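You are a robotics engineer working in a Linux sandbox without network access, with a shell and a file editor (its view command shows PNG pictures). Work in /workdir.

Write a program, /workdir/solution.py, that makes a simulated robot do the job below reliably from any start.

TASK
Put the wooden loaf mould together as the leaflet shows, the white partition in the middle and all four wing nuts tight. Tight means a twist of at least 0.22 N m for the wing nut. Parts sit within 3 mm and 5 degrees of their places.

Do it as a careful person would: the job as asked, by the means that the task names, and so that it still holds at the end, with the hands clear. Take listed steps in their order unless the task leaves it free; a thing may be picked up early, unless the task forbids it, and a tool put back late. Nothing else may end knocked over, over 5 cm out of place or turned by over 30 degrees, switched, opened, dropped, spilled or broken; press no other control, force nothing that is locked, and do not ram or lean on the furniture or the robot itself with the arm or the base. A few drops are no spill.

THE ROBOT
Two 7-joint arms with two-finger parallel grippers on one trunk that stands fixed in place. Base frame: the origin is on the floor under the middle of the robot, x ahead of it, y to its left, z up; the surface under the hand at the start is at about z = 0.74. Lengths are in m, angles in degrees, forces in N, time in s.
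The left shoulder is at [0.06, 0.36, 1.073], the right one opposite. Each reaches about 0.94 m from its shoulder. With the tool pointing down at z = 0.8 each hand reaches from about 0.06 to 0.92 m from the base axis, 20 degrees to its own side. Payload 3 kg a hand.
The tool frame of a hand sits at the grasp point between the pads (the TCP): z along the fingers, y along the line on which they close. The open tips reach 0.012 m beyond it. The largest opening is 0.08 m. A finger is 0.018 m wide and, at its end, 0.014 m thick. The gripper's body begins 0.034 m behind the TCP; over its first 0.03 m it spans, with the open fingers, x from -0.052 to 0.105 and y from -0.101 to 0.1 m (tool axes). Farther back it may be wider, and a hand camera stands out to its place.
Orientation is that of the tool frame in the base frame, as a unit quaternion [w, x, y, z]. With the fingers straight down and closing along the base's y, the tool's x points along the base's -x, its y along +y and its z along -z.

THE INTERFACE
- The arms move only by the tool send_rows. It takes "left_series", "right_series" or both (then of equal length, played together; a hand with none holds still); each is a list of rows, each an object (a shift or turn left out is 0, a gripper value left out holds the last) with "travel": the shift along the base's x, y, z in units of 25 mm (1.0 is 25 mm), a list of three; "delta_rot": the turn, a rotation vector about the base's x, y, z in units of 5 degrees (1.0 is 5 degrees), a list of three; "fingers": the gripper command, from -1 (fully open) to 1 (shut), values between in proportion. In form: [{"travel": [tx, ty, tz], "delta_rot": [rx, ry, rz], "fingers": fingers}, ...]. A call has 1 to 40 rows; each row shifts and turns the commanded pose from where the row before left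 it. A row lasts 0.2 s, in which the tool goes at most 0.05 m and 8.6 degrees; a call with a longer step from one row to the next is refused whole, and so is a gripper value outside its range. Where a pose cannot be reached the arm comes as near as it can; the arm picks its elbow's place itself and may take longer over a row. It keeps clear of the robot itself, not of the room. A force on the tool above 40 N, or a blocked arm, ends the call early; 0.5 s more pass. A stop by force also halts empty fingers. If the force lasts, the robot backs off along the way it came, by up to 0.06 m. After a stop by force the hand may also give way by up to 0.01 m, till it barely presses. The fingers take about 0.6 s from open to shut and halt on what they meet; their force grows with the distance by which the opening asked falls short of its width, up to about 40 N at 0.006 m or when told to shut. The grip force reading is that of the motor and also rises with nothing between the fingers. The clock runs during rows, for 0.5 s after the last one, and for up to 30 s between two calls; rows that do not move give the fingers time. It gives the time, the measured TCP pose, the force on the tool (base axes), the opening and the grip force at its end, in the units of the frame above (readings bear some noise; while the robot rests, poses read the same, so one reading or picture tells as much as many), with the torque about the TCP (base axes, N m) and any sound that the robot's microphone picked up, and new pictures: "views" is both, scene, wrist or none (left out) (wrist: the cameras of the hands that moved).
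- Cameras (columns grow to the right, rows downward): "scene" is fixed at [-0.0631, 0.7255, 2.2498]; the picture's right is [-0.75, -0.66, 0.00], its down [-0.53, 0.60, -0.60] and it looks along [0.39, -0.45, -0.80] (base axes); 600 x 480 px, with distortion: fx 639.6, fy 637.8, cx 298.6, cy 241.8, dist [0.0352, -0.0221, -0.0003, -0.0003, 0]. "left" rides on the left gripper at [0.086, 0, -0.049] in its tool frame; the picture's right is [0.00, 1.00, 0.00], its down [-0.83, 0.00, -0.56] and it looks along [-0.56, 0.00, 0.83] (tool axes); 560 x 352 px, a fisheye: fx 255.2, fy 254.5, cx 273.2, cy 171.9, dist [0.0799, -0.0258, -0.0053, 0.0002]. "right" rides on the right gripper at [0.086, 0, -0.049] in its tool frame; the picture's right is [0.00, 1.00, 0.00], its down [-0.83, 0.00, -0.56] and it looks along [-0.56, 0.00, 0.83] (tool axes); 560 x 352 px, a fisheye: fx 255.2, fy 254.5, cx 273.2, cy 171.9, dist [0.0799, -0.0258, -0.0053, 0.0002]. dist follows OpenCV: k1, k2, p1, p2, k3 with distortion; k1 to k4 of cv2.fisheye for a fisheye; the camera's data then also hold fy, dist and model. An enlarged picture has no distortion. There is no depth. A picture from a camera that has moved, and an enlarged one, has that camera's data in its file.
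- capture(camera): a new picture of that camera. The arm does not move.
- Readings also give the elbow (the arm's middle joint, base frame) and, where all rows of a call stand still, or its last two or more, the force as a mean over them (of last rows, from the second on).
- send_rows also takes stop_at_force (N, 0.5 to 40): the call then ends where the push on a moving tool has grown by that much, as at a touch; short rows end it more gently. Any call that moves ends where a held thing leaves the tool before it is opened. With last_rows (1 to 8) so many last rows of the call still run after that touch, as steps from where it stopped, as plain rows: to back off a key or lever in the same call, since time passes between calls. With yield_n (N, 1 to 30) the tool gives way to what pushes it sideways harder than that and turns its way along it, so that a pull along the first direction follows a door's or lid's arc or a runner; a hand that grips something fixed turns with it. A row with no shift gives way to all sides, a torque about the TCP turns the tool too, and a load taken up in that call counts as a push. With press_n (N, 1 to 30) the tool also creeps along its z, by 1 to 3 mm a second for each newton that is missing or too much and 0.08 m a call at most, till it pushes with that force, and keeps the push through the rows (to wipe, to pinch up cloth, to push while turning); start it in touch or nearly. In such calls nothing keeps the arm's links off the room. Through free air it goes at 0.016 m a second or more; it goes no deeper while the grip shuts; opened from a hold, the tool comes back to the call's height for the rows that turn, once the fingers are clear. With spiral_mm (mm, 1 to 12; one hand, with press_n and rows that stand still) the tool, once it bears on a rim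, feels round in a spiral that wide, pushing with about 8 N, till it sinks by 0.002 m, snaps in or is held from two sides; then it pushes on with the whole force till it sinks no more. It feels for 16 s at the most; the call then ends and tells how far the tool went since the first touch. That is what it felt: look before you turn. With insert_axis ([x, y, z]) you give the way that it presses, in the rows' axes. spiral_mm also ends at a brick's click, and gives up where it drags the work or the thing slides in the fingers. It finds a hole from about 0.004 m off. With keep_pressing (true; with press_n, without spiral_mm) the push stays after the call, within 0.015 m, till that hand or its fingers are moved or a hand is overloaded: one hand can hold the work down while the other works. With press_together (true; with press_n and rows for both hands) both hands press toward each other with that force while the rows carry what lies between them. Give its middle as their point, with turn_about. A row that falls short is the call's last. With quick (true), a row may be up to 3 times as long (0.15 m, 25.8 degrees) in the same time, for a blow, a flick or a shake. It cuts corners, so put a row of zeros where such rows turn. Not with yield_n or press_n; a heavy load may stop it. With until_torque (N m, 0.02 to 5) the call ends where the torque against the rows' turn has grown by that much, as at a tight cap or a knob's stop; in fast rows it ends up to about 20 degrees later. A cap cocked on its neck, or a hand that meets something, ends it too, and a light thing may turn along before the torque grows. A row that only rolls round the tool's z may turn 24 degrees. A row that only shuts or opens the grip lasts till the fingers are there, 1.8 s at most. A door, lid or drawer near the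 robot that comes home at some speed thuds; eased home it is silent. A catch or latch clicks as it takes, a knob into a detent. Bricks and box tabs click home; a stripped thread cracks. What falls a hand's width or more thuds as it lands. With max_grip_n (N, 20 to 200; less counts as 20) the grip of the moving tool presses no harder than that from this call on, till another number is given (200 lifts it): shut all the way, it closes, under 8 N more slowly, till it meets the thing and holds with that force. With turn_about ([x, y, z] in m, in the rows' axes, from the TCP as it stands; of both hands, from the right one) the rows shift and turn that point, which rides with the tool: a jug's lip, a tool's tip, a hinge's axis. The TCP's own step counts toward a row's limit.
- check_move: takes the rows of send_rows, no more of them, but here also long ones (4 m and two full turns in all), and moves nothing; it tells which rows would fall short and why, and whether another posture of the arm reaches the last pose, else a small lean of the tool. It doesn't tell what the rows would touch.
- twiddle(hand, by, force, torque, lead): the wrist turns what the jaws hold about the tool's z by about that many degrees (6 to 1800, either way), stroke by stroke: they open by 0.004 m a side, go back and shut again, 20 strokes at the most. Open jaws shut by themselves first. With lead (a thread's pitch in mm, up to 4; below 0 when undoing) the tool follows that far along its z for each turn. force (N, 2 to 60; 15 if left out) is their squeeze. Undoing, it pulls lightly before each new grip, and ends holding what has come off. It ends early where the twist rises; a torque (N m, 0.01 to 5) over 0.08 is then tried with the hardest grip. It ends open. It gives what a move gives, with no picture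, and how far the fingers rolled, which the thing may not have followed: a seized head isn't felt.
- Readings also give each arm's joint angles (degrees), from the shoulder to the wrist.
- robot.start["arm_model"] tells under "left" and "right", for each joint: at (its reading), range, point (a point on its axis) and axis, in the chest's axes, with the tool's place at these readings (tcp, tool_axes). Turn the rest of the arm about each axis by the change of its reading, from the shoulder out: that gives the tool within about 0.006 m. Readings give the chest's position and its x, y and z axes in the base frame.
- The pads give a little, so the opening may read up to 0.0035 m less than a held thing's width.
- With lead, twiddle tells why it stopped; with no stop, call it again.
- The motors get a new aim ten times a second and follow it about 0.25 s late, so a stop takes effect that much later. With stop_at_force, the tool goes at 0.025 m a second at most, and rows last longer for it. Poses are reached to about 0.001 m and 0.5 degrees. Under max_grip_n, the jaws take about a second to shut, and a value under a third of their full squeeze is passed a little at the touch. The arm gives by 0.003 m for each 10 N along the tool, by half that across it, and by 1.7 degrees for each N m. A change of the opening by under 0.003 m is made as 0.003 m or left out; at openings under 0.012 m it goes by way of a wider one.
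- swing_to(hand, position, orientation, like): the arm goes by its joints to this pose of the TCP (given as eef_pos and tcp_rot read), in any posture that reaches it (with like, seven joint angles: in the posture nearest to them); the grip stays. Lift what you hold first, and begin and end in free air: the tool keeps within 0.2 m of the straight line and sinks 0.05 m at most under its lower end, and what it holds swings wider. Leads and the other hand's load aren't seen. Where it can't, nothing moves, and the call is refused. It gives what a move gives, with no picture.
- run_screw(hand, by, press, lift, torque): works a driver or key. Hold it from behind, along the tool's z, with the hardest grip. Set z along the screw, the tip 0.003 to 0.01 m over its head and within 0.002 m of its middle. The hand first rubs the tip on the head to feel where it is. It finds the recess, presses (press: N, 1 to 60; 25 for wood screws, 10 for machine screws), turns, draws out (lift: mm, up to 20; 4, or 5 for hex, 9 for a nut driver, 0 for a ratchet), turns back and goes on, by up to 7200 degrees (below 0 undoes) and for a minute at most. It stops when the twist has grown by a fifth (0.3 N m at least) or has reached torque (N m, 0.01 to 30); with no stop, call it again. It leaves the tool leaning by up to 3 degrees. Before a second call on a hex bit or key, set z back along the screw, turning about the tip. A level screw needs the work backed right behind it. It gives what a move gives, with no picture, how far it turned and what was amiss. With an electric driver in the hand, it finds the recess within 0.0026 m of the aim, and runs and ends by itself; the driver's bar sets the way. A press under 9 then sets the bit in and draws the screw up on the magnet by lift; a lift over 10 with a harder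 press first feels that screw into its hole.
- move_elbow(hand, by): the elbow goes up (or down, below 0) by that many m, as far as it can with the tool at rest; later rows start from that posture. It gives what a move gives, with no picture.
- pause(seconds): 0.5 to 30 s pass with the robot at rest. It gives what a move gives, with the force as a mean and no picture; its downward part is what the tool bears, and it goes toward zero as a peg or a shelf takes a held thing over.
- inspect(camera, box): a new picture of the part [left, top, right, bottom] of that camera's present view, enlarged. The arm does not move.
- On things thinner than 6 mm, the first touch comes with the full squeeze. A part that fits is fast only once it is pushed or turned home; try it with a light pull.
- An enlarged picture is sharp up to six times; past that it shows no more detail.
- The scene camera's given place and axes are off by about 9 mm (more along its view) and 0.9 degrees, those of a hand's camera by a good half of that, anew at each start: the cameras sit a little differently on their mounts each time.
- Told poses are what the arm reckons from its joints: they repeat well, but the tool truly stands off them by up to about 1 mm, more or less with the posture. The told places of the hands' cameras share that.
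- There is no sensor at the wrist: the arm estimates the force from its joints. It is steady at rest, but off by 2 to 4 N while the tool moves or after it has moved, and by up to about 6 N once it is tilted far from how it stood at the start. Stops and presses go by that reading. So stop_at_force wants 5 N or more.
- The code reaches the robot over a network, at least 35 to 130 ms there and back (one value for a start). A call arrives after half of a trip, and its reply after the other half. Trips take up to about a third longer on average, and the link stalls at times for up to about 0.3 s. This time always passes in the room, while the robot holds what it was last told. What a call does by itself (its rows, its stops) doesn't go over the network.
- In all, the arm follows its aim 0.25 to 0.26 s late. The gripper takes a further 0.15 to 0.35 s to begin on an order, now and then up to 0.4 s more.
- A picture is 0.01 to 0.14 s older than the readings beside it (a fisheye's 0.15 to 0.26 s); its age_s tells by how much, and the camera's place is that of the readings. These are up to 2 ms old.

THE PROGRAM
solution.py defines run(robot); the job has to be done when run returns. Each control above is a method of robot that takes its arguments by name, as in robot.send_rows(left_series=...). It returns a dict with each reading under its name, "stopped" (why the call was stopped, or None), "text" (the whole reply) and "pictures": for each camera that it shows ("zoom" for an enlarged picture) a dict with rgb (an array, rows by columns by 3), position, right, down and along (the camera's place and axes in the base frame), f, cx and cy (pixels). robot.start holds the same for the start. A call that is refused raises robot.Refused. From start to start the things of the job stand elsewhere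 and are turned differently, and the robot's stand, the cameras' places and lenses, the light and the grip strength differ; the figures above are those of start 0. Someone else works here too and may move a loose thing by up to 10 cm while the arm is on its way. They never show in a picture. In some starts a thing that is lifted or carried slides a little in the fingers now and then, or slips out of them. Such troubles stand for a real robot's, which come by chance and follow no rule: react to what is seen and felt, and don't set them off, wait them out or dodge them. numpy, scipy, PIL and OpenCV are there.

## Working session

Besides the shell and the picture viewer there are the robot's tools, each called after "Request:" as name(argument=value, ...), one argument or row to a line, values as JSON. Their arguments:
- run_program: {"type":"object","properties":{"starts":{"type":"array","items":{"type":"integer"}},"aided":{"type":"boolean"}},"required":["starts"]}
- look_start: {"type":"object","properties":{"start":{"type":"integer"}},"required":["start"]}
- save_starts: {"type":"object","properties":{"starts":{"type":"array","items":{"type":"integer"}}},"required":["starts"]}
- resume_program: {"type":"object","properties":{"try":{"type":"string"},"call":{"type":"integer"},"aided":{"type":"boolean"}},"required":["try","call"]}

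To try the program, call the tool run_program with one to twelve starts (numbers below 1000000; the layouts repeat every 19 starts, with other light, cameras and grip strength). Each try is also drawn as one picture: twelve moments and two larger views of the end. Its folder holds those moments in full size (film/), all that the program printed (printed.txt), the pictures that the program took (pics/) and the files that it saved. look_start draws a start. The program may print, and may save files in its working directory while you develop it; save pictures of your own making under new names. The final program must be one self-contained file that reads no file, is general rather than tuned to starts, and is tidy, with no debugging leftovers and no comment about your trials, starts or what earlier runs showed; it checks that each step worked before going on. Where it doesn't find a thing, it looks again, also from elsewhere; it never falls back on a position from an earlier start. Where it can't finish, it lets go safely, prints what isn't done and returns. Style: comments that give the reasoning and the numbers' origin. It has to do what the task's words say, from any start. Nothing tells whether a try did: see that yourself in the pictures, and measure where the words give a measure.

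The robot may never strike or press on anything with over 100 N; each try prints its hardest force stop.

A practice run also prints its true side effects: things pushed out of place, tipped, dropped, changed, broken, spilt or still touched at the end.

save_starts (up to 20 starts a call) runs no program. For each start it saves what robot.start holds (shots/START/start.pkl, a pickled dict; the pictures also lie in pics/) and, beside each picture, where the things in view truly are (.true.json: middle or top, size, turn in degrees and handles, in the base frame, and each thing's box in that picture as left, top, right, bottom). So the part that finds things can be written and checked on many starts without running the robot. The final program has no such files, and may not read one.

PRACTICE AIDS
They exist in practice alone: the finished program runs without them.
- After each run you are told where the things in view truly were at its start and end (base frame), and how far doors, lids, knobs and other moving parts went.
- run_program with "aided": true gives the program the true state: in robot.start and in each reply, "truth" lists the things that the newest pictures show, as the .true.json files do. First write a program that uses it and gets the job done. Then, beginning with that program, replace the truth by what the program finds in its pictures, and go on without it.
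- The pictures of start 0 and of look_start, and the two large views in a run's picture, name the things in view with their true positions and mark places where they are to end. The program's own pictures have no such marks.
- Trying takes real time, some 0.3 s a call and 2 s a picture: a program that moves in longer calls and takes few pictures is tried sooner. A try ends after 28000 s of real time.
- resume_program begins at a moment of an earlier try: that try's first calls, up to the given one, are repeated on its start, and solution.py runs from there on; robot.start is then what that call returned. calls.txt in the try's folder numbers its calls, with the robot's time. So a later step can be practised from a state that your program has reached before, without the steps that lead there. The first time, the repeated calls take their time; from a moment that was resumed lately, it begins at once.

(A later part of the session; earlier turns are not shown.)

```bash
cd /workdir && for f in src/1[0-3]*.py; do echo "#### $f"; cat $f; done
```

```text
#### src/10_cam.py
MOUNT = turn(Y, -CAMERA_LEAN) @ np.array([Y, -X, Z]).T  # the camera's axes in the tool frame


class View:
    """One picture with its camera's pose, corrected by the mount's measured error."""
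    def __init__(self, pic, fix=np.zeros(6), tcp=None, opening=None):
        self.pic, self.opening, self.tool = pic, opening, None
        self.rgb = np.ascontiguousarray(pic['rgb'])
        self.h, self.w = self.rgb.shape[:2]
        self.f = np.array([pic['f'], pic.get('fy', pic['f'])], float)
        self.c = np.array([pic['cx'], pic['cy']]) - 0.5  # told from the picture's corner, not its first pixel
        self.model = pic.get('model')
        self.k = np.array(pic.get('dist', np.zeros(5)), float)
        u, _, vt = np.linalg.svd(np.array([pic['right'], pic['down'], pic['along']], float).T)
        self.told = np.array(pic['position'], float), u @ vt
        if tcp is not None:
            # The told place and the told TCP differ by up to 1 mm; moves go by the TCP, so it rules.
            self.tool = Pose(tcp, u @ vt @ MOUNT.T)
            self.told = self.tool(CAMERA), u @ vt
        self.blurred = {}
        self.correct(fix)

    def correct(self, fix):
        p, R = self.told
        self.p, self.R = p + R @ fix[:3], R @ Rot.from_rotvec(fix[3:]).as_matrix()
        return self

    def pixel(self, v):
        """Pixels of points given in the camera's own axes."""
        x, y, z = v[..., 0], v[..., 1], v[..., 2]
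        k = self.k
        if self.model == 'fisheye':
            r = np.hypot(x, y) + 1e-12
            t = np.arctan2(r, z)
            t2 = np.minimum(t, 1.3) ** 2
            s = t * (1 + t2 * (k[0] + t2 * (k[1] + t2 * (k[2] + t2 * k[3])))) / r
        else:
            s = 1 / np.maximum(z, 1e-4)
            if self.model == 'radial':
                r2 = np.minimum((x * x + y * y) * s * s, 1.0)
                s = s * (1 + r2 * (k[0] + r2 * k[1]))
        return np.stack([x * s * self.f[0] + self.c[0], y * s * self.f[1] + self.c[1]], -1)

    def project(self, X):
        return self.pixel((np.asarray(X) - self.p) @ self.R)

    def bearing(self, uv):
        """Unit rays of pixels in the camera's own axes."""
        m = (np.asarray(uv, float) - self.c) / self.f
        r = np.linalg.norm(m, axis=-1, keepdims=True) + 1e-12
        k = self.k
        if self.model == 'fisheye':
            t = r.copy()
            for _ in range(8):
                t2 = np.minimum(t, 1.3) ** 2
                t = r / (1 + t2 * (k[0] + t2 * (k[1] + t2 * (k[2] + t2 * k[3]))))
        else:
            t = r.copy()
            if self.model == 'radial':
                for _ in range(5):
                    t = r / (1 + t * t * (k[0] + t * t * k[1]))
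            t = np.arctan(t)
        return np.concatenate([m / r * np.sin(t), np.cos(t)], -1)

    def ray(self, uv):
        return self.bearing(uv) @ self.R.T

    def on_plane(self, uv, z):
        d = self.ray(uv)
        return self.p + d * ((z - self.p[2]) / d[..., 2:])

    def inside(self, points):
        """Which points lie in the picture, within the lens circle and short of the hand's body."""
        v = (points - self.p) @ self.R
        uv = self.pixel(v)
        ok = (uv > 3).all(-1) & (uv < [self.w - 4, self.h - 4]).all(-1)
        return ok & (unit(v)[..., 2] > 0.47) & (v[..., 1] < 0.72 * v[..., 2])

    def tones(self, blur):
        """Log colours, in which an edge is as strong in shade as in light; blur in px."""
        blur = 0.8 * 2 ** int(np.clip(np.round(np.log2(blur / 0.8)), 0, 3))
        if blur not in self.blurred:
            self.blurred[blur] = cv2.GaussianBlur(np.log(self.rgb + np.float32(20)), (0, 0), blur)
        return self.blurred[blur], blur


def sample(image, uv):
    """An image's values at these pixels, of any array shape."""
    grid = uv.reshape(-1, uv.shape[-2], 2).astype(np.float32)
    values = cv2.remap(image, grid, None, cv2.INTER_LINEAR, borderMode=cv2.BORDER_REPLICATE)
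    return values.reshape(uv.shape[:-1] + image.shape[2:])


#### src/11_boxes.py
class Boxes:
    """A body as boxes, each given by its low and high corner, to keep things clear of each other."""
    def __init__(self, *corners):
        corners = np.reshape(np.array(corners, float), (-1, 2, 3))
        self.middle, self.half = corners.mean(1), np.abs(corners[:, 1] - corners[:, 0]) / 2
        self.axes = np.tile(np.eye(3), (len(corners), 1, 1))  # as rows

    def at(self, pose):
        moved = Boxes()
        moved.middle, moved.half, moved.axes = pose(self.middle), self.half, self.axes @ pose.R.T
        return moved

    def widened(self, by):
        """Upright boxes, made wider to all sides but no higher."""
        wide = self.at(Pose())
        wide.half = self.half + [by, by, 0]
        return wide

    def __add__(self, other):
        both = Boxes()
        both.middle, both.half, both.axes = (np.concatenate([getattr(self, name), getattr(other, name)])
                                             for name in ('middle', 'half', 'axes'))
        return both

    def gap(self, other, far=0.03):
        """The least gap to another body, up to far and below 0 if they overlap: by separating axes."""
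        spans = [np.einsum('nij,ni->nj', np.abs(body.axes), body.half) for body in (self, other)]
        apart = other.middle - self.middle[:, None]
        i, j = np.nonzero((np.abs(apart) - spans[0][:, None] - spans[1]).max(2) < far)
        a, b = self.axes[i], other.axes[j]
        ways = np.concatenate([a, b, unit(np.cross(a[:, :, None], b[:, None]).reshape(-1, 9, 3) + 1e-9)], 1)
        reach = sum(np.abs(ways @ axes.transpose(0, 2, 1)) @ half[..., None]
                    for axes, half in ((a, self.half[i]), (b, other.half[j])))
        return float((np.abs(ways @ apart[i, j][..., None]) - reach).max(1).min(initial=far))


def rod(a, b, radius):
    """A box round the line from a to b."""
    return Boxes([(-radius,) * 3, (radius, radius, np.linalg.norm(b - a) + radius)]).at(facing(a, b))


def finger_corners(opening):
    """Both fingers in the tool frame: the pad, the slanting shank, the root."""
    return [np.sort([[-x, s * (opening / 2 + y0), z0], [x, s * (opening / 2 + y1), z1]], 0) for s in (-1, 1)
            for x, y0, y1, z0, z1 in ((0.009, 0, 0.014, -0.007, 0.0124), (0.009, 0.007, 0.02, -0.016, -0.007),
                                      (0.011, 0.011, 0.027, -0.04, -0.016))]


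# The gripper's body, rounded toward the fingers, the wrist's last link and the camera.
HAND = (Boxes([(-0.04, -0.101, -0.045), (0.04, 0.101, -0.034)], [(-0.052, -0.101, -0.13), (0.052, 0.101, -0.045)],
              [(-0.05, -0.05, -0.3), (0.05, 0.05, -0.13)])
        + Boxes([(-0.03, -0.011, -0.06), (0.03, 0.03, 0.002)]).at(Pose(CAMERA, MOUNT)))
#### src/12_fit.py
class Shape:
    """A thing as the edges that it shows and the convex solids that hide them."""
    def __init__(self, spacing, *corners):
        self.spacing, self.cones, self.solids = spacing, [], []
        self.body = Boxes(*corners)
        self.marks = np.zeros((0, 4, 3))  # point, tangent and the normals of the two faces that meet

    def edge(self, a, b, face, other=None, spacing=None):
        a, b = np.array(a, float), np.array(b, float)
        n = max(1, int(round(np.linalg.norm(b - a) / (spacing or self.spacing))))
        rest = [unit(b - a), face, face if other is None else other]
        self.marks = np.r_[self.marks, [[a + (b - a) * (i + 0.5) / n, *rest] for i in range(n)]]

    def ring(self, centre, radius, face, rim=False, n=16):
        """A level circle: a hole's mouth, or with rim a round body's edge."""
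        for a in np.arange(n) * 2 * np.pi / n:
            out = np.array([np.cos(a), np.sin(a), 0])
            self.marks = np.r_[self.marks, [[centre + radius * out, np.cross(Z, out), face, out if rim else face]]]

    def solid(self, normals, points):
        normals = unit(np.array(normals, float))
        self.solids.append((normals, (normals * points).sum(1)))

    def block(self, low, high):
        self.solid([X, Y, Z, -X, -Y, -Z], np.array([high] * 3 + [low] * 3, float))

    def box(self, low, high, skip=()):
        """A box with its twelve edges, less those between the pairs of faces in skip."""
        ends = np.array([low, high], float)
        for i, j, k in ((0, 1, 2), (1, 2, 0), (2, 0, 1)):
            for u in (0, 1):
                for v in (0, 1):
                    if {'-+'[u] + 'xyz'[j], '-+'[v] + 'xyz'[k]} not in skip:
                        line = ends.copy()
                        line[:, j], line[:, k] = ends[u, j], ends[v, k]
                        self.edge(*line, np.eye(3)[j] * (2 * u - 1), np.eye(3)[k] * (2 * v - 1))
        self.block(low, high)

    def add(self, other, pose):
        """Take in another shape that stands upright at this pose."""
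        self.marks = np.r_[self.marks, other.marks @ pose.R.T + np.outer([1, 0, 0, 0], pose.p)]
        self.cones += [(pose(foot), *sizes) for foot, *sizes in other.cones]
        self.solids += [(n @ pose.R.T, offsets + n @ pose.R.T @ pose.p) for n, offsets in other.solids]
        self.body += other.body.at(pose)

    def hides(self, points, eye, margin):
        """Which points the solids, grown by margin, hide from the eye (all in the shape's frame)."""
        hidden = np.zeros(len(points), bool)
        for normals, offsets in self.solids:
            out, rate = points @ normals.T - offsets - margin, (eye - points) @ normals.T
            at = -out / np.where(np.abs(rate) < 1e-9, 1e-9, rate)
            enter = np.where(rate <= -1e-9, at, 0).max(1, initial=0)
            hidden |= enter < np.where(rate > -1e-9, at, 1).min(1, initial=1)
        return hidden

    def seen_from(self, eye):
        """Points and tangents of the edges that show from there, outlines of round parts included."""
        points, tangents, face, other = self.marks.transpose(1, 0, 2)
        sight = unit(eye - points)
        keep = ((face * sight).sum(1) > 0.03) | ((other * sight).sum(1) > 0.03)
        points, tangents = [points[keep]], [tangents[keep]]
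        for foot, r0, height, r1, n in self.cones:
            d = eye - foot
            cosine = (r0 + (r1 - r0) * d[2] / height) / (np.hypot(d[0], d[1]) + 1e-9)
            if abs(cosine) < 0.95:
                for side in (-1, 1):
                    a = np.arctan2(d[1], d[0]) + side * np.arccos(cosine)
                    out = np.array([np.cos(a), np.sin(a), 0])
                    run = (r1 - r0) * out + height * Z
                    points.append(foot + r0 * out + np.outer((np.arange(n) + 0.5) / n, run))
                    tangents.append(np.tile(unit(run), (n, 1)))
        points, tangents = np.concatenate(points), np.concatenate(tangents)
        keep = ~self.hides(points, eye, -0.0002) & (np.abs((tangents * unit(eye - points)).sum(1)) < 0.96)
        return points[keep], tangents[keep]


def finger_shape(opening):
    shape = Shape(0.002)
    for low, high in finger_corners(opening):
        shape.block(low, high)
    return shape


def in_the_open(view, points, others=(), fingers=True):
    """Which points the view shows, past the fingers and the other (shape, pose) pairs."""
    ok = view.inside(points)
    screens = list(others) + ([(finger_shape(view.opening), view.tool)] if fingers and view.tool else [])
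    for shape, pose in screens:
        back = pose.inv()
        ok &= ~shape.hides(back(points), back(view.p), 0.0006)
    return ok


def find_edges(view, points, tangents, reach):
    """Look across each expected edge, reach (m) either way, for a step in colour.

    Gives the found pixel, the edge's normal there, metres per pixel and the step's strength (0 to 1).
    """
    uv = view.project(points)
    along = unit(view.project(points + 1e-4 * tangents) - uv)
    across = along[:, ::-1] * [1, -1]
    scale = np.linalg.norm(points - view.p, axis=1) / view.f[0]
    step = np.maximum(reach / scale / 8, 0.3)
    tones, blur = view.tones(np.median(step) * 0.9)
    offsets = np.arange(-10, 11)[:, None, None] * step[:, None, None, None] * across[:, None, None]
    spread = np.array([-1.5, 0, 1.5])[:, None] * blur * along[:, None, None]
    profile = sample(tones, uv[:, None, None] + offsets + spread).mean(2)
    rise = np.linalg.norm(profile[:, 2:] - profile[:, :-2], axis=2) / (2 * step[:, None]) * blur
    low, mid, high = rise[:, :-2], rise[:, 1:-1], rise[:, 2:]
    strength = mid ** 2 / (mid ** 2 + 0.04 ** 2) * ((mid >= low) & (mid > high))  # grain gives about 0.01
    k = (strength * mid ** 0.25 * np.exp(-(np.arange(-8, 9) / 8) ** 2)).argmax(1)
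    low, mid, high, strength = (a[np.arange(len(k)), k] for a in (low, mid, high, strength))
    peak = (k - 8 + np.clip((low - high) / (2 * (low - 2 * mid + high) - 1e-9), -0.5, 0.5)) * step
    return uv + peak[:, None] * across, across, scale, strength


def edge_sightings(shape, pose, views, reach, others=(), fingers=True):
    sightings = []
    for view in views:
        points, tangents = shape.seen_from(pose.inv()(view.p))
        keep = in_the_open(view, pose(points), others, fingers)
        if keep.sum() > 3:
            found = find_edges(view, pose(points[keep]), tangents[keep] @ pose.R.T, reach)
            sightings.append((view, points[keep], *found))
    return sightings


def edge_misses(sightings, pose):
    """How far (m) each expected edge lies off the found one."""
    return np.concatenate([((view.project(pose(points)) - uv) * across).sum(1) * scale
                           for view, points, uv, across, scale, _ in sightings])


def nudged(pose, change):
    return Pose(pose.p + change[:3], cv2.Rodrigues(np.array(change[3:], float))[0] @ pose.R)


def fit(shape, pose, views, reaches, slack, others=(), axes=np.eye(3)):
    """Draw the shape's edges onto those in the views, looking less far each round.

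    slack: how far the pose may well be off, in m along and degrees about the axes.
    Gives the pose, the share of its edges that were found in place, and their number.
    """
    axes = np.kron(np.eye(2), axes)
    stiff = axes @ np.diag(np.r_[slack[:3], np.radians(slack[3:])] ** -2.0) @ axes.T
    prior = pose
    for reach in reaches:
        sightings = edge_sightings(shape, pose, views, reach, others)
        if not sightings:
            return pose, 0.0, 0
        scale, strength = (np.concatenate([s[i] for s in sightings]) for i in (4, 5))
        noise = np.maximum(0.3 * reach, 0.6 * scale)
        miss = edge_misses(sightings, pose)
        J = np.array([edge_misses(sightings, nudged(pose, e * 1e-5)) - miss for e in np.eye(6)]).T / 1e-5
        off = np.r_[pose.p - prior.p, np.radians(rotvec(pose.R @ prior.R.T))]
        change = np.zeros(6)
        for _ in range(4):
            # Neighbouring points on an edge share their errors, so each counts as a third.
            weight = strength / (1 + ((miss + J @ change) / noise) ** 2) ** 2 / noise ** 2 / 3
            change = -np.linalg.solve(J.T @ (J * weight[:, None]) + stiff, J.T @ (weight * miss) + stiff @ off)
        pose = nudged(pose, change)
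    agree = strength * np.exp(-((miss + J @ change) / (1.5 * noise)) ** 2)
    return pose, float(agree.mean()), len(agree)


#### src/13_parts.py


# The parts, as measured in enlarged pictures (m). Each frame lies in the middle of the part's foot.
TABLE, BOARD, BASE_TOP, STUD_TOP = 0.74, 0.746, 0.757, 0.832
HEIGHT, SIDE_HALF, WALL_HALF = 0.066, np.array([0.135, 0.012]), np.array([0.045, 0.005])
BASE_HALF, BOARD_HALF = np.array([0.145, 0.07]), np.array([0.155, 0.11])
SIDE_TOP = BASE_TOP + HEIGHT
STUD_X, STUD_Y, GROOVE_X = 0.118, 0.052, 0.096
STUDS = np.array([[x * STUD_X, y * STUD_Y, STUD_TOP - TABLE] for y in (-1, 1) for x in (-1, 1)])


def base_shape(board=True, foot=BASE_TOP):
    """The base's board and its studs, from the height foot on."""
    plank = [*-BASE_HALF, 0], [*BASE_HALF, BASE_TOP - TABLE]
    shape = Shape(0.008, plank, *[(top * [1, 1, 0] - 0.003 * (X + Y), top + 0.003 * (X + Y)) for top in STUDS])
    if board:
        shape.box(*plank)
    for x, y, z in STUDS:
        length = STUD_TOP - foot - 0.002
        shape.cones.append((np.array([x, y, foot - TABLE + 0.001]), 0.003, length, 0.003, 4 + int(length / 0.012)))
        shape.ring([x, y, z], 0.0021, Z, n=8)
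    return shape


def stud_shape():
    """What shows of a stud above a side; its frame lies in the stud's top."""
    shape = Shape(0.001)
    shape.cones.append((-0.0085 * Z, 0.003, 0.0072, 0.003, 8))
    shape.ring(0 * Z, 0.0021, Z, n=12)
    return shape


def side_shape():
    """A side; its grooves are in its +y face."""
    shape = Shape(0.008, [(*-SIDE_HALF, 0), (*SIDE_HALF, HEIGHT)])
    (x, y), top, half, floor = SIDE_HALF, HEIGHT, 0.0055, SIDE_HALF[1] - 0.006
    shape.edge([-x, -y, top], [x, -y, top], Z, -Y)
    shape.block([-x, -y, 0], [x, floor, top])
    ends = [-x] + [g + s * half for g in (-GROOVE_X, 0, GROOVE_X) for s in (-1, 1)] + [x]
    for a, b in zip(ends[::2], ends[1::2]):
        shape.edge([a, y, top], [b, y, top], Z, Y)
        shape.block([a, 0, 0], [b, y, top])
    for a, b in zip(ends[1::2], ends[2::2]):
        shape.edge([a, floor, top], [b, floor, top], Z, Y, 0.004)
        for at, face in ((a, X), (b, -X)):
            shape.edge([at, floor, top], [at, y, top], Z, face, 0.003)
            shape.edge([at, y, 0.014], [at, y, top], Y, face, 0.016)
    for s in (-1, 1):
        shape.edge([s * x, -y, top], [s * x, y, top], Z, s * X, 0.004)
        shape.ring([s * STUD_X, 0, top - 0.0001], 0.0038, Z, n=12)
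        for t in (-1, 1):
            shape.edge([s * x, t * y, 0], [s * x, t * y, top], s * X, t * Y)
    return shape


def wall_shape():
    """An end wall or the partition, with its length along x."""
    shape = Shape(0.005, [(*-WALL_HALF, 0), (*WALL_HALF, HEIGHT)])
    shape.box([*-WALL_HALF, 0], [*WALL_HALF, HEIGHT], [{'-z', s} for s in ('-x', '+x', '-y', '+y')])
    return shape


def board_shape(slots, pegs, plank=True):
    """A parts board: four cleats round each slot for a wall, and pegs for nuts; both given by their y."""
    top = BOARD - TABLE
    cleats = [np.sort([[x - 0.009, y + s * 0.0055, top], [x + 0.009, y + s * 0.0125, top + 0.012]], 0)
              for y in slots for x in (0.012, 0.068) for s in (-1, 1)]
    pins = [((-0.108, y - 0.003, top), (-0.102, y + 0.003, top + 0.009)) for y in pegs]
    shape = Shape(0.008 if plank else 0.005, [(*-BOARD_HALF, 0), (*BOARD_HALF, top)], *cleats, *pins)
    for corners in cleats:
        shape.box(*corners, [{'-z', s} for s in ('-x', '+x', '-y', '+y')])
    for y in pegs:
        shape.cones.append((np.array([-0.105, y, top]), 0.0025, 0.008, 0.0025, 3))
    if plank:
        shape.box([*-BOARD_HALF, 0], [*BOARD_HALF, top], [{'-z', s} for s in ('-x', '+x', '-y', '+y')])
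    return shape


WING = np.array([[6.9, 2.8], [10.9, 4.4], [17.2, 11.2], [17.6, 16.4], [14.5, 19.2], [9.7, 17.5], [5.8, 11.6]]) / 1000
BOSS = (0.0075, 0.0112, 0.006)  # radius at the foot, height, radius at the top
NUT_MIDDLE = 0.010 * Z


def nut_shape(wing=WING, boss=BOSS, half=0.0017):
    """A wing nut: z from its seat to its wings, x along them. The wings' outline is radius, height."""
    shape = Shape(0.0016, [(-0.007, -0.007, 0), (0.007, 0.007, 0.0112)], [(-0.0176, -0.0017, 0.009), (0.0176, 0.0017, 0.019)],
                  [(-0.012, -0.0017, 0.004), (0.012, 0.0017, 0.009)])
    r0, height, r1 = boss
    shape.ring(0 * Z, r0, -Z, rim=True, n=24)
    shape.ring(0 * Z, 0.0043, -Z, n=12)
    shape.ring(height * Z, r1, Z, rim=True, n=20)
    shape.ring(height * Z, 0.0033, Z, n=8)
    shape.cones.append((0 * Z, r0, height, r1, 7))
    round_ = [turn(Z, a) for a in range(0, 360, 30)]
    shape.solid([Z, -Z] + [R @ [height, 0, r0 - r1] for R in round_],
                [height * Z, 0 * Z] + [R @ [0.97 * r0, 0, 0] for R in round_])
    for s in (-1, 1):
        corners = np.array([[s * r, 0, z] for r, z in wing])
        rims = unit(np.cross(np.diff(corners, axis=0), -s * Y))
        for face in (Y, -Y):
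            for a, b, rim in zip(corners, np.roll(corners, -1, 0), [*rims, face]):
                shape.edge(a + half * face, b + half * face, face, rim)
        shape.solid([*rims, Y, -Y, -s * X], [*corners[:-1], half * Y, -half * Y, s * 0.005 * X])
    return shape


BASE, STUD, SIDE, WALL, NUT = base_shape(), stud_shape(), side_shape(), wall_shape(), nut_shape()
LUMP = Shape(1, [(-0.017, -0.017, 0), (0.017, 0.017, 0.02)])  # a nut not yet looked at closely
BOARDS = [board_shape([0.03], [0.065, -0.005]), board_shape([-0.005, -0.075], [0.005, -0.065])]
```

```bash
cd /workdir && for f in src/1[5-8]*.py src/20*.py; do echo "#### $f"; cat $f; done
```

```text
#### src/15_cal.py
def feature_pairs(views):
    """Features matched between views: both views' numbers and both rays."""
    sift = cv2.SIFT_create(contrastThreshold=0.015, enable_precise_upscale=True)
    found = []
    for view in views:
        keys, looks = sift.detectAndCompute(cv2.cvtColor(view.rgb, cv2.COLOR_RGB2GRAY), None)
        found.append((view.bearing(np.array([k.pt for k in keys])), looks))
    pairs = []
    for i, (rays_i, looks_i) in enumerate(found):
        for j, (rays_j, looks_j) in enumerate(found[:i]):
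            for best, second in cv2.BFMatcher().knnMatch(looks_i, looks_j, k=2):
                a, b = rays_i[best.queryIdx], rays_j[best.trainIdx]
                if best.distance < 0.78 * second.distance and a @ b < 0.9999:  # else it rides with the hand
                    pairs.append([i, j, *a, *b])
    pairs = np.array(pairs)
    return pairs[:, 0].astype(int), pairs[:, 1].astype(int), pairs[:, 2:5], pairs[:, 5:8]


def cross_rays(views, pairs):
    """For each pair of rays: the angle by which they miss, their meeting point and its least range."""
    i, j, a, b = pairs
    places, axes = np.array([v.p for v in views]), np.array([v.R for v in views])
    a, b = np.einsum('nij,nj->ni', axes[i], a), np.einsum('nij,nj->ni', axes[j], b)
    base, normal = places[j] - places[i], np.cross(a, b)
    square = (normal ** 2).sum(1) + 1e-12
    range_a, range_b = [(np.cross(base, ray) * normal).sum(1) / square for ray in (b, a)]
    miss = (base * normal).sum(1) / np.sqrt(square) / np.hypot(range_a, range_b)
    return miss, places[i] + a * range_a[:, None], np.minimum(range_a, range_b)


def pad_shape(opening):
    """Where each black pad borders on its white finger, and its far edge; in the tool frame."""
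    shape = Shape(0.001)
    for s in (-1, 1):
        for a, b in (((9.0, 9.43, 8.5), (9.0, 9.43, -6.33)), ((9.0, 8.03, -6.33), (-7.68, 8.03, -6.33)),
                     ((-7.68, 2, -6.33), (-7.68, 7, -6.33))):
            shape.edge(*((np.array(end) / 1000 + opening / 2 * Y) * [1, s, 1] for end in (a, b)), X)
    return shape


def pad_shift(pads, views):
    """The shift (tool axes, within 6 mm) at which the pads' edges part black from white best."""
    points, tangents = pads.marks[:, 0], pads.marks[:, 1]
    outward = np.where(np.abs(tangents[:, 1:2]) > 0.9, -X, np.sign(points[:, 1:2]) * Y) * 0.0006
    shifts = np.mgrid[-6:6.1:0.6, -6:6.1:0.6, -6:6.1:0.6].reshape(3, -1).T / 1000
    contrast = 0
    for view in views:
        seen = view.inside(view.tool(points))
        white, black = (sample(view.tones(1.6)[0][..., 1], view.project(view.tool(
            (points + s * outward)[seen] + shifts[:, None]))) for s in (1, -1))
        contrast = contrast + np.minimum(white - black, 0.6).sum(1)
    return shifts[contrast.argmax()]


def calibrate(views, pad_views):
    """The mount's error (shift, turn; camera axes), and the points that the views have in common.

    Matched rays have to meet, which tells the turn well; the pads, 0.1 m off, then tell the shift.
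    """
    pairs = feature_pairs(views)
    miss, points, near = cross_rays([v.correct(np.zeros(6)) for v in views], pairs)
    keep = (np.abs(miss) < 0.06) & (near > 0.12) & (near < 0.9) & (points[:, 2] < 1.03)
    pairs = [part[keep] for part in pairs]
    tool, pads, sightings = pad_views[0].tool, pad_shape(pad_views[0].opening), []

    def misses(fix):
        for view in views + pad_views:
            view.correct(fix)
        return np.r_[cross_rays(views, pairs)[0], 8 * edge_misses(sightings, tool) if sightings else []]

    fix = np.zeros(6)
    for scale, reach in ((0.015, 0), (0.004, 0), (0.001, 0), (0.003, 0.001), (0.001, 0.0004)):
        if reach and not sightings:
            fix[:3] -= MOUNT.T @ pad_shift(pads, pad_views)
            misses(fix)
        if reach:
            sightings = edge_sightings(pads, tool, pad_views, reach, fingers=False)
        fix = least_squares(misses, fix, loss='cauchy', f_scale=scale, x_scale=[1e-3] * 3 + [3e-3] * 3).x
        misses(fix)
    miss, points, _ = cross_rays(views, pairs)
    if (np.abs(miss) < 0.002).sum() < 60 or not sightings or np.median(np.abs(edge_misses(sightings, tool))) > 0.0002:
        raise Trouble('the hand camera could not be calibrated')
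    return fix, points[np.abs(miss) < 0.002]
#### src/16_nutfind.py


def edge_layers(view, plane, half, cell, near=None, fine=3):
    """Edges of the picture laid onto a plane (x, y within half of its origin), in 12 layers by direction.

    Each cell tells the strongest such edge within about one cell of it, from 0 to 1.
    """
    xs, ys = ((np.arange((2 * n + 1) * fine) - (2 * n + 1) * fine // 2) * cell / fine for n in half)
    points = plane(np.stack([*np.meshgrid(xs, ys), np.zeros((len(ys), len(xs)))], -1))
    coarse = cell / fine * view.f[0] / (near or np.linalg.norm(plane.p - view.p))  # px of the picture a step
    tones = cv2.GaussianBlur(sample(view.tones(0.6 * coarse)[0], view.project(points)), (0, 0), 0.7)
    gx, gy = (cv2.Sobel(tones, cv2.CV_32F, *d, scale=max(1, 0.7 / coarse) / 8) for d in ((1, 0), (0, 1)))
    c, s = (gx * gx - gy * gy).sum(2), (2 * gx * gy).sum(2)
    power = np.hypot(c, s) + 1e-9
    strength = power / (power + 0.035 ** 2)
    layers = []
    for a in np.arange(12) * np.pi / 6:
        layer = strength * np.maximum((c * np.float32(np.cos(a)) + s * np.float32(np.sin(a))) / power, 0) ** 4
        layer = cv2.blur(cv2.dilate(layer, np.ones((fine, fine))), (fine, fine))
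        layers.append(layer[fine // 2::fine, fine // 2::fine])
    return np.array(layers)


def layer_of(tangents):
    """The layer that holds edges with these tangents (x, y)."""
    return np.round(np.arctan2(tangents[..., 0], -tangents[..., 1]) * 12 / np.pi).astype(int) % 12


class NutLooks:
    """How a nut looks from all sides, to find its pose without a guess at how it lies."""
    def __init__(self):
        k = np.arange(400) + 0.5  # evenly over the sphere, 10 degrees apart
        z, a = 1 - k / 200, k * np.pi * (1 + 5 ** 0.5)
        self.sides = np.stack([np.sqrt(1 - z * z) * np.cos(a), np.sqrt(1 - z * z) * np.sin(a), z], 1)
        looks = [np.array(NUT.seen_from(NUT_MIDDLE + 0.2 * side)) for side in self.sides]
        looks = np.array([look[:, np.linspace(0, look.shape[1] - 1, 56).astype(int)] for look in looks])
        self.points, self.tangents = looks[:, 0] - NUT_MIDDLE, looks[:, 1]
        # A half turn about its axis changes nothing, so half of the sides may face up.
        self.turns = np.array([turn(Z, yaw) @ facing(0 * Z, side).R.T for side in self.sides if side[1] > 0
                               for yaw in range(0, 360, 12)])

    def search(self, views, guess, reach=0.008, heights=(0.746, 0.757)):
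        """The best poses of a nut whose middle is within reach of the guess, each with its score."""
        n, m = int(reach / 0.001) + 4, 23
        grid = np.mgrid[-reach:reach + 1e-6:0.001, -reach:reach + 1e-6:0.001, heights[0]:heights[1] + 1e-6:0.0025]
        places = grid.reshape(3, -1).T + [guess[0], guess[1], 0]
        total = np.zeros((len(self.turns), len(places)), np.float32)
        for view in views:
            plane = facing(places.mean(0), view.p)
            layers = edge_layers(view, plane, (n + m, n + m), 0.001)
            layers = (255 * np.clip(layers - 0.5 * layers.mean(0), 0, 1)).astype(np.uint8)  # clutter counts less
            windows = np.lib.stride_tricks.sliding_window_view(layers, (2 * n + 1, 2 * n + 1), (1, 2)).copy()
            R = plane.R.T @ self.turns
            side = (R[:, 2] @ self.sides.T).argmax(1)
            at = np.round(self.points[side] @ R.transpose(0, 2, 1) / 0.001).astype(int) + m
            layer = layer_of(self.tangents[side] @ R.transpose(0, 2, 1))
            scores = np.zeros((len(R), 2 * n + 1, 2 * n + 1), np.uint16)
            for i in range(at.shape[1]):
                scores += windows[layer[:, i], at[:, i, 1], at[:, i, 0]]
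            shift = np.clip(np.round(plane.inv()(places) / 0.001).astype(int) + n, 0, 2 * n)
            total += scores[:, shift[:, 1], shift[:, 0]]
        best, where = total.max(1) / (255 * 56 * len(views)), total.argmax(1)
        found = []
        for i in np.argsort(-best)[:150]:
            R = self.turns[i]
            if all(angle(R[:, 2], p.R[:, 2]) > 18 or abs(R[:, 0] @ p.R[:, 0]) < 0.95 for p, _ in found):
                found.append((Pose(places[where[i]] - R @ NUT_MIDDLE, R), best[i]))
        return found[:6]
#### src/17_find.py
class EdgeMap:
    """The edges that the views agree on at one height; those of other heights smear out."""
    def __init__(self, views, height, middle, half, others=(), cell=0.003):
        n = (np.array(half) / cell).astype(int)
        self.cell, corner = cell, np.array(middle[:2]) - n * cell
        self.places = np.stack([*np.meshgrid(*(np.arange(2 * k + 1) * cell + c for k, c in zip(n, corner))),
                                np.full(2 * n[::-1] + 1, height)], -1)
        total = np.zeros((12, *self.places.shape[:2]), np.float32)
        count = np.full(self.places.shape[:2], 0.7)  # a cell that only one view sees counts for less
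        for view in views:
            depth, under = view.p[2] - height, (view.p[:2] - corner) / cell
            low, high = (np.clip(under + s * 1.4 * depth / cell, 0, 2 * n).astype(int) for s in (-1, 1))
            k = (high - low) // 2
            if k.min() < 6:
                continue
            part = np.s_[low[1]:low[1] + 2 * k[1] + 1, low[0]:low[0] + 2 * k[0] + 1]
            points = self.places[part][::3, ::3]
            steep = unit(view.p - points)[..., 2] > 0.55
            seen = in_the_open(view, points.reshape(-1, 3), others).reshape(steep.shape) & steep
            seen = cv2.resize(np.float32(seen), tuple(int(v) for v in 2 * k + 1))
            total[:, part[0], part[1]] += seen * edge_layers(view, Pose(self.places[part][k[1], k[0]]), k, cell, depth)
            count[part] += seen
        self.layers = np.float32(total / count)

    def tangles(self, count):
        """Places of nut size with edges in all directions, each with its score."""
        layers = np.sort([cv2.GaussianBlur(layer, (0, 0), 0.007 / self.cell) for layer in self.layers], 0)
        score = layers[:6].mean(0)
        return [(self.places[at], score[at]) for at in peaks(score, int(0.018 / self.cell), count)]

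    def rectangles(self, half, count, foot):
        """The best poses of a thing whose top has these half sizes and whose foot is at that height."""
        marks = []
        for i, along in enumerate((X, Y)):
            for t in np.linspace(-1, 1, 2 * int(half[i] / 0.012) + 5)[1:-1]:
                marks += [(t * half[i] * along + s * half[1 - i] * (X + Y - along), along) for s in (-1, 1)]
        points, tangents = np.array(marks).transpose(1, 0, 2)
        pad, (h, w) = int(np.hypot(*half) / self.cell) + 2, self.layers.shape[1:]
        layers = 255 * np.clip(self.layers - 0.5 * self.layers.mean(0), 0, 1)  # clutter counts less
        layers = np.pad(layers.astype(np.uint8), ((0, 0), (pad, pad), (pad, pad)))
        best, turned = np.zeros((h, w), np.uint16), np.zeros((h, w))
        for yaw in np.arange(0, 180, np.degrees(self.cell / half[0])):
            R, score = turn(Z, yaw), np.zeros((h, w), np.uint16)
            for (i, j, _), k in zip(np.round(points @ R.T / self.cell).astype(int) + pad, layer_of(tangents @ R.T)):
                score += layers[k, j:j + h, i:i + w]
            turned[score > best] = yaw
            best = np.maximum(best, score)
        return [flat(*self.places[at][:2], foot, turned[at]) for at in peaks(best, 5, count)]


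def peaks(image, radius, count):
    """The highest cells that top all others within the radius."""
    image = np.float32(image) + np.linspace(0, 1e-3, image.size, dtype=np.float32).reshape(image.shape)
    rows, columns = np.nonzero(image == cv2.dilate(image, np.ones((2 * radius + 1,) * 2, np.uint8)))
    order = np.argsort(-image[rows, columns])[:count]
    return list(zip(rows[order], columns[order]))


#### src/18_things.py
class Thing:
    """Something on the table, as last seen. Once it is part of the mould, seat is its pose on the base."""
    def __init__(self, name, shape, pose, support=1.0):
        self.name, self.shape, self.pose, self.support, self.seat = name, shape, pose, support, None

    @property
    def body(self):
        return self.shape.body.at(self.pose)


def screens(things, but=None):
    return [(thing.shape, thing.pose) for thing in things if thing is not but and thing.shape is not NUT]


def both_ways(poses):
    return [pose.turned(Z, flip) for pose in poses for flip in (0, 180)]


def best_matches(name, shapes, guesses, views, count, others):
    """Up to count things of these shapes, fitted from the guessed poses, that keep clear of each other."""
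    found = [Thing(name, shape, *fit(shape, guess, views, (0.006, 0.003, 0.0015), (0.01, 0.01, 0.004, 1, 1, 4),
                                     screens(others))[:2]) for shape in shapes for guess in guesses]
    chosen = []
    for thing in sorted(found, key=lambda t: -t.support):
        if thing.support > 0.43 and all(thing.body.gap(other.body) > -0.004 for other in chosen + others):
            chosen.append(thing)
    return chosen[:count]


def brightness(wall, views, others):
    """The median grey value of a wall's faces and top."""
    marks = [((x, s * WALL_HALF[1], z), s * Y) for x in (-0.03, 0, 0.03) for z in (0.03, 0.05) for s in (-1, 1)]
    points, normals = np.array(marks + [((x, 0, HEIGHT), Z) for x in (-0.03, 0, 0.03)]).transpose(1, 0, 2)
    points, normals, greys = wall.pose(points), normals @ wall.pose.R.T, []
    for view in views:
        seen = in_the_open(view, points, screens(others, wall)) & ((unit(view.p - points) * normals).sum(1) > 0.3)
        greys += list(sample(view.rgb, view.project(points))[seen].mean(1))
    return np.median(greys)


def find_leaflet(points):
    """The leaflet as a slab through the points that stand higher than any part; a list of one or none."""
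    high = points[(points[:, 2] > 0.77) & (np.abs(points[:, 1]) < 0.5) & (points[:, 0] < 1.15)]
    top = high[high[:, 2] > 0.85]
    if len(top) < 8:
        return []
    best = np.zeros(len(high), bool)
    for a, b, c in top[np.random.default_rng(0).integers(len(top), size=(300, 3))]:
        near = np.abs((high - a) @ unit(np.cross(b - a, c - a) + 1e-9)) < 0.004
        best = max(best, near, key=np.sum)
    sheet = high[best]
    normal = np.linalg.svd(sheet - sheet.mean(0), full_matrices=False)[2][2]
    normal *= np.sign(normal[2])
    across = unit(np.cross(Z, normal))
    frame = Pose(sheet.mean(0), np.array([across, np.cross(normal, across), normal]).T)
    wide = np.sort(frame.inv()(sheet)[:, 0])
    low, high = (np.array([TABLE, 1.01]) - frame.p[2]) / frame.R[2, 1]
    # The sheet is 0.42 m wide, so it can't reach farther than that from either end of its print.
    left, right = min(wide[-2] - 0.42, wide[1]), max(wide[1] + 0.42, wide[-2])
    return [Thing('leaflet', Shape(1, [(left, low, -0.1), (right, high, 0.003)]), frame)]
#### src/20_kin.py
class Chain:
    """An arm's kinematics from robot.start['arm_model'], in the base frame."""
    REST = np.radians([0, -10, 0, 130, 0, 58, 0])  # elbow up, as the arms start

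    def __init__(self, model, chest):
        self.at = np.radians(model['at'])
        short = np.outer([7, 7, 7, 2, 7, 7, 7], [1, -1])  # of the stops; near things need the elbow's whole fold
        self.low, self.high = np.radians(model['range'] + short).T
        self.point = np.array(model['point']) + chest
        self.axis = unit(np.array(model['axis']))
        self.K = np.array([np.cross(np.eye(3), a) for a in self.axis])
        self.KK = self.K @ self.K
        u, _, vt = np.linalg.svd(np.array(model['tool_axes']).T)
        self.tool = Pose(np.array(model['tcp']) + chest, u @ vt)
        self.clockwise = np.sign(self.axis[6] @ self.tool.R[:, 2])  # the last joint's way, seen along the fingers

    def fk(self, q):
        """The tool's pose, and each joint's point and axis."""
        d = (q - self.at)[:, None, None]
        turns = np.eye(3) + np.sin(d) * self.K + (1 - np.cos(d)) * self.KK
        R, t = np.eye(3), np.zeros(3)
        points, axes = np.empty((7, 3)), np.empty((7, 3))
        for i in range(7):
            points[i], axes[i] = R @ self.point[i] + t, R @ self.axis[i]
            R = R @ turns[i]
            t = points[i] - R @ self.point[i]
        return Pose(t, R) @ self.tool, points, axes

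    def ik(self, q, goal, rest=None, steps=40):
        """Joints near q for this pose, with the elbow drawn toward rest if given; or None."""
        q = np.array(q, float)
        for i in range(steps):
            tool, points, axes = self.fk(q)
            e = np.concatenate([goal.p - tool.p, 0.3 * cv2.Rodrigues(goal.R @ tool.R.T)[0].ravel()])
            J = np.concatenate([np.cross(axes, tool.p - points).T, 0.3 * axes.T])
            inv = J.T @ np.linalg.inv(J @ J.T + 2e-4 * np.eye(6))
            dq = inv @ e
            if rest is not None and i < steps - 15:
                pull = 0.3 * (rest - q) * [1, 1, 1, 1, 1, 1, 0]
                dq += pull - inv @ (J @ pull)
            elif np.abs(e).max() < 2e-4:
                return q
            q = np.clip(q + dq / max(1, np.abs(dq).max() / 0.4), self.low, self.high)
        return None

    def strain(self, q):
        """How awkward a posture is: far from rest, near a stop, or nearly stretched."""
        near = np.maximum(0.25 - np.minimum(q - self.low, self.high - q), 0)
        return np.linalg.norm((q - self.REST)[:6]) + 4 * near.sum()

    def postures(self, goal):
        """Elbow-up postures that reach the pose, the easiest first."""
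        found = []
        for roll in (-45, -150, 60):
            q = self.ik(np.r_[self.REST[:6], np.radians(roll)], goal, self.REST)
            if q is not None and all(np.abs(q - other).max() > 0.5 for other in found):
                found.append(q)
        return sorted(found, key=self.strain)
```

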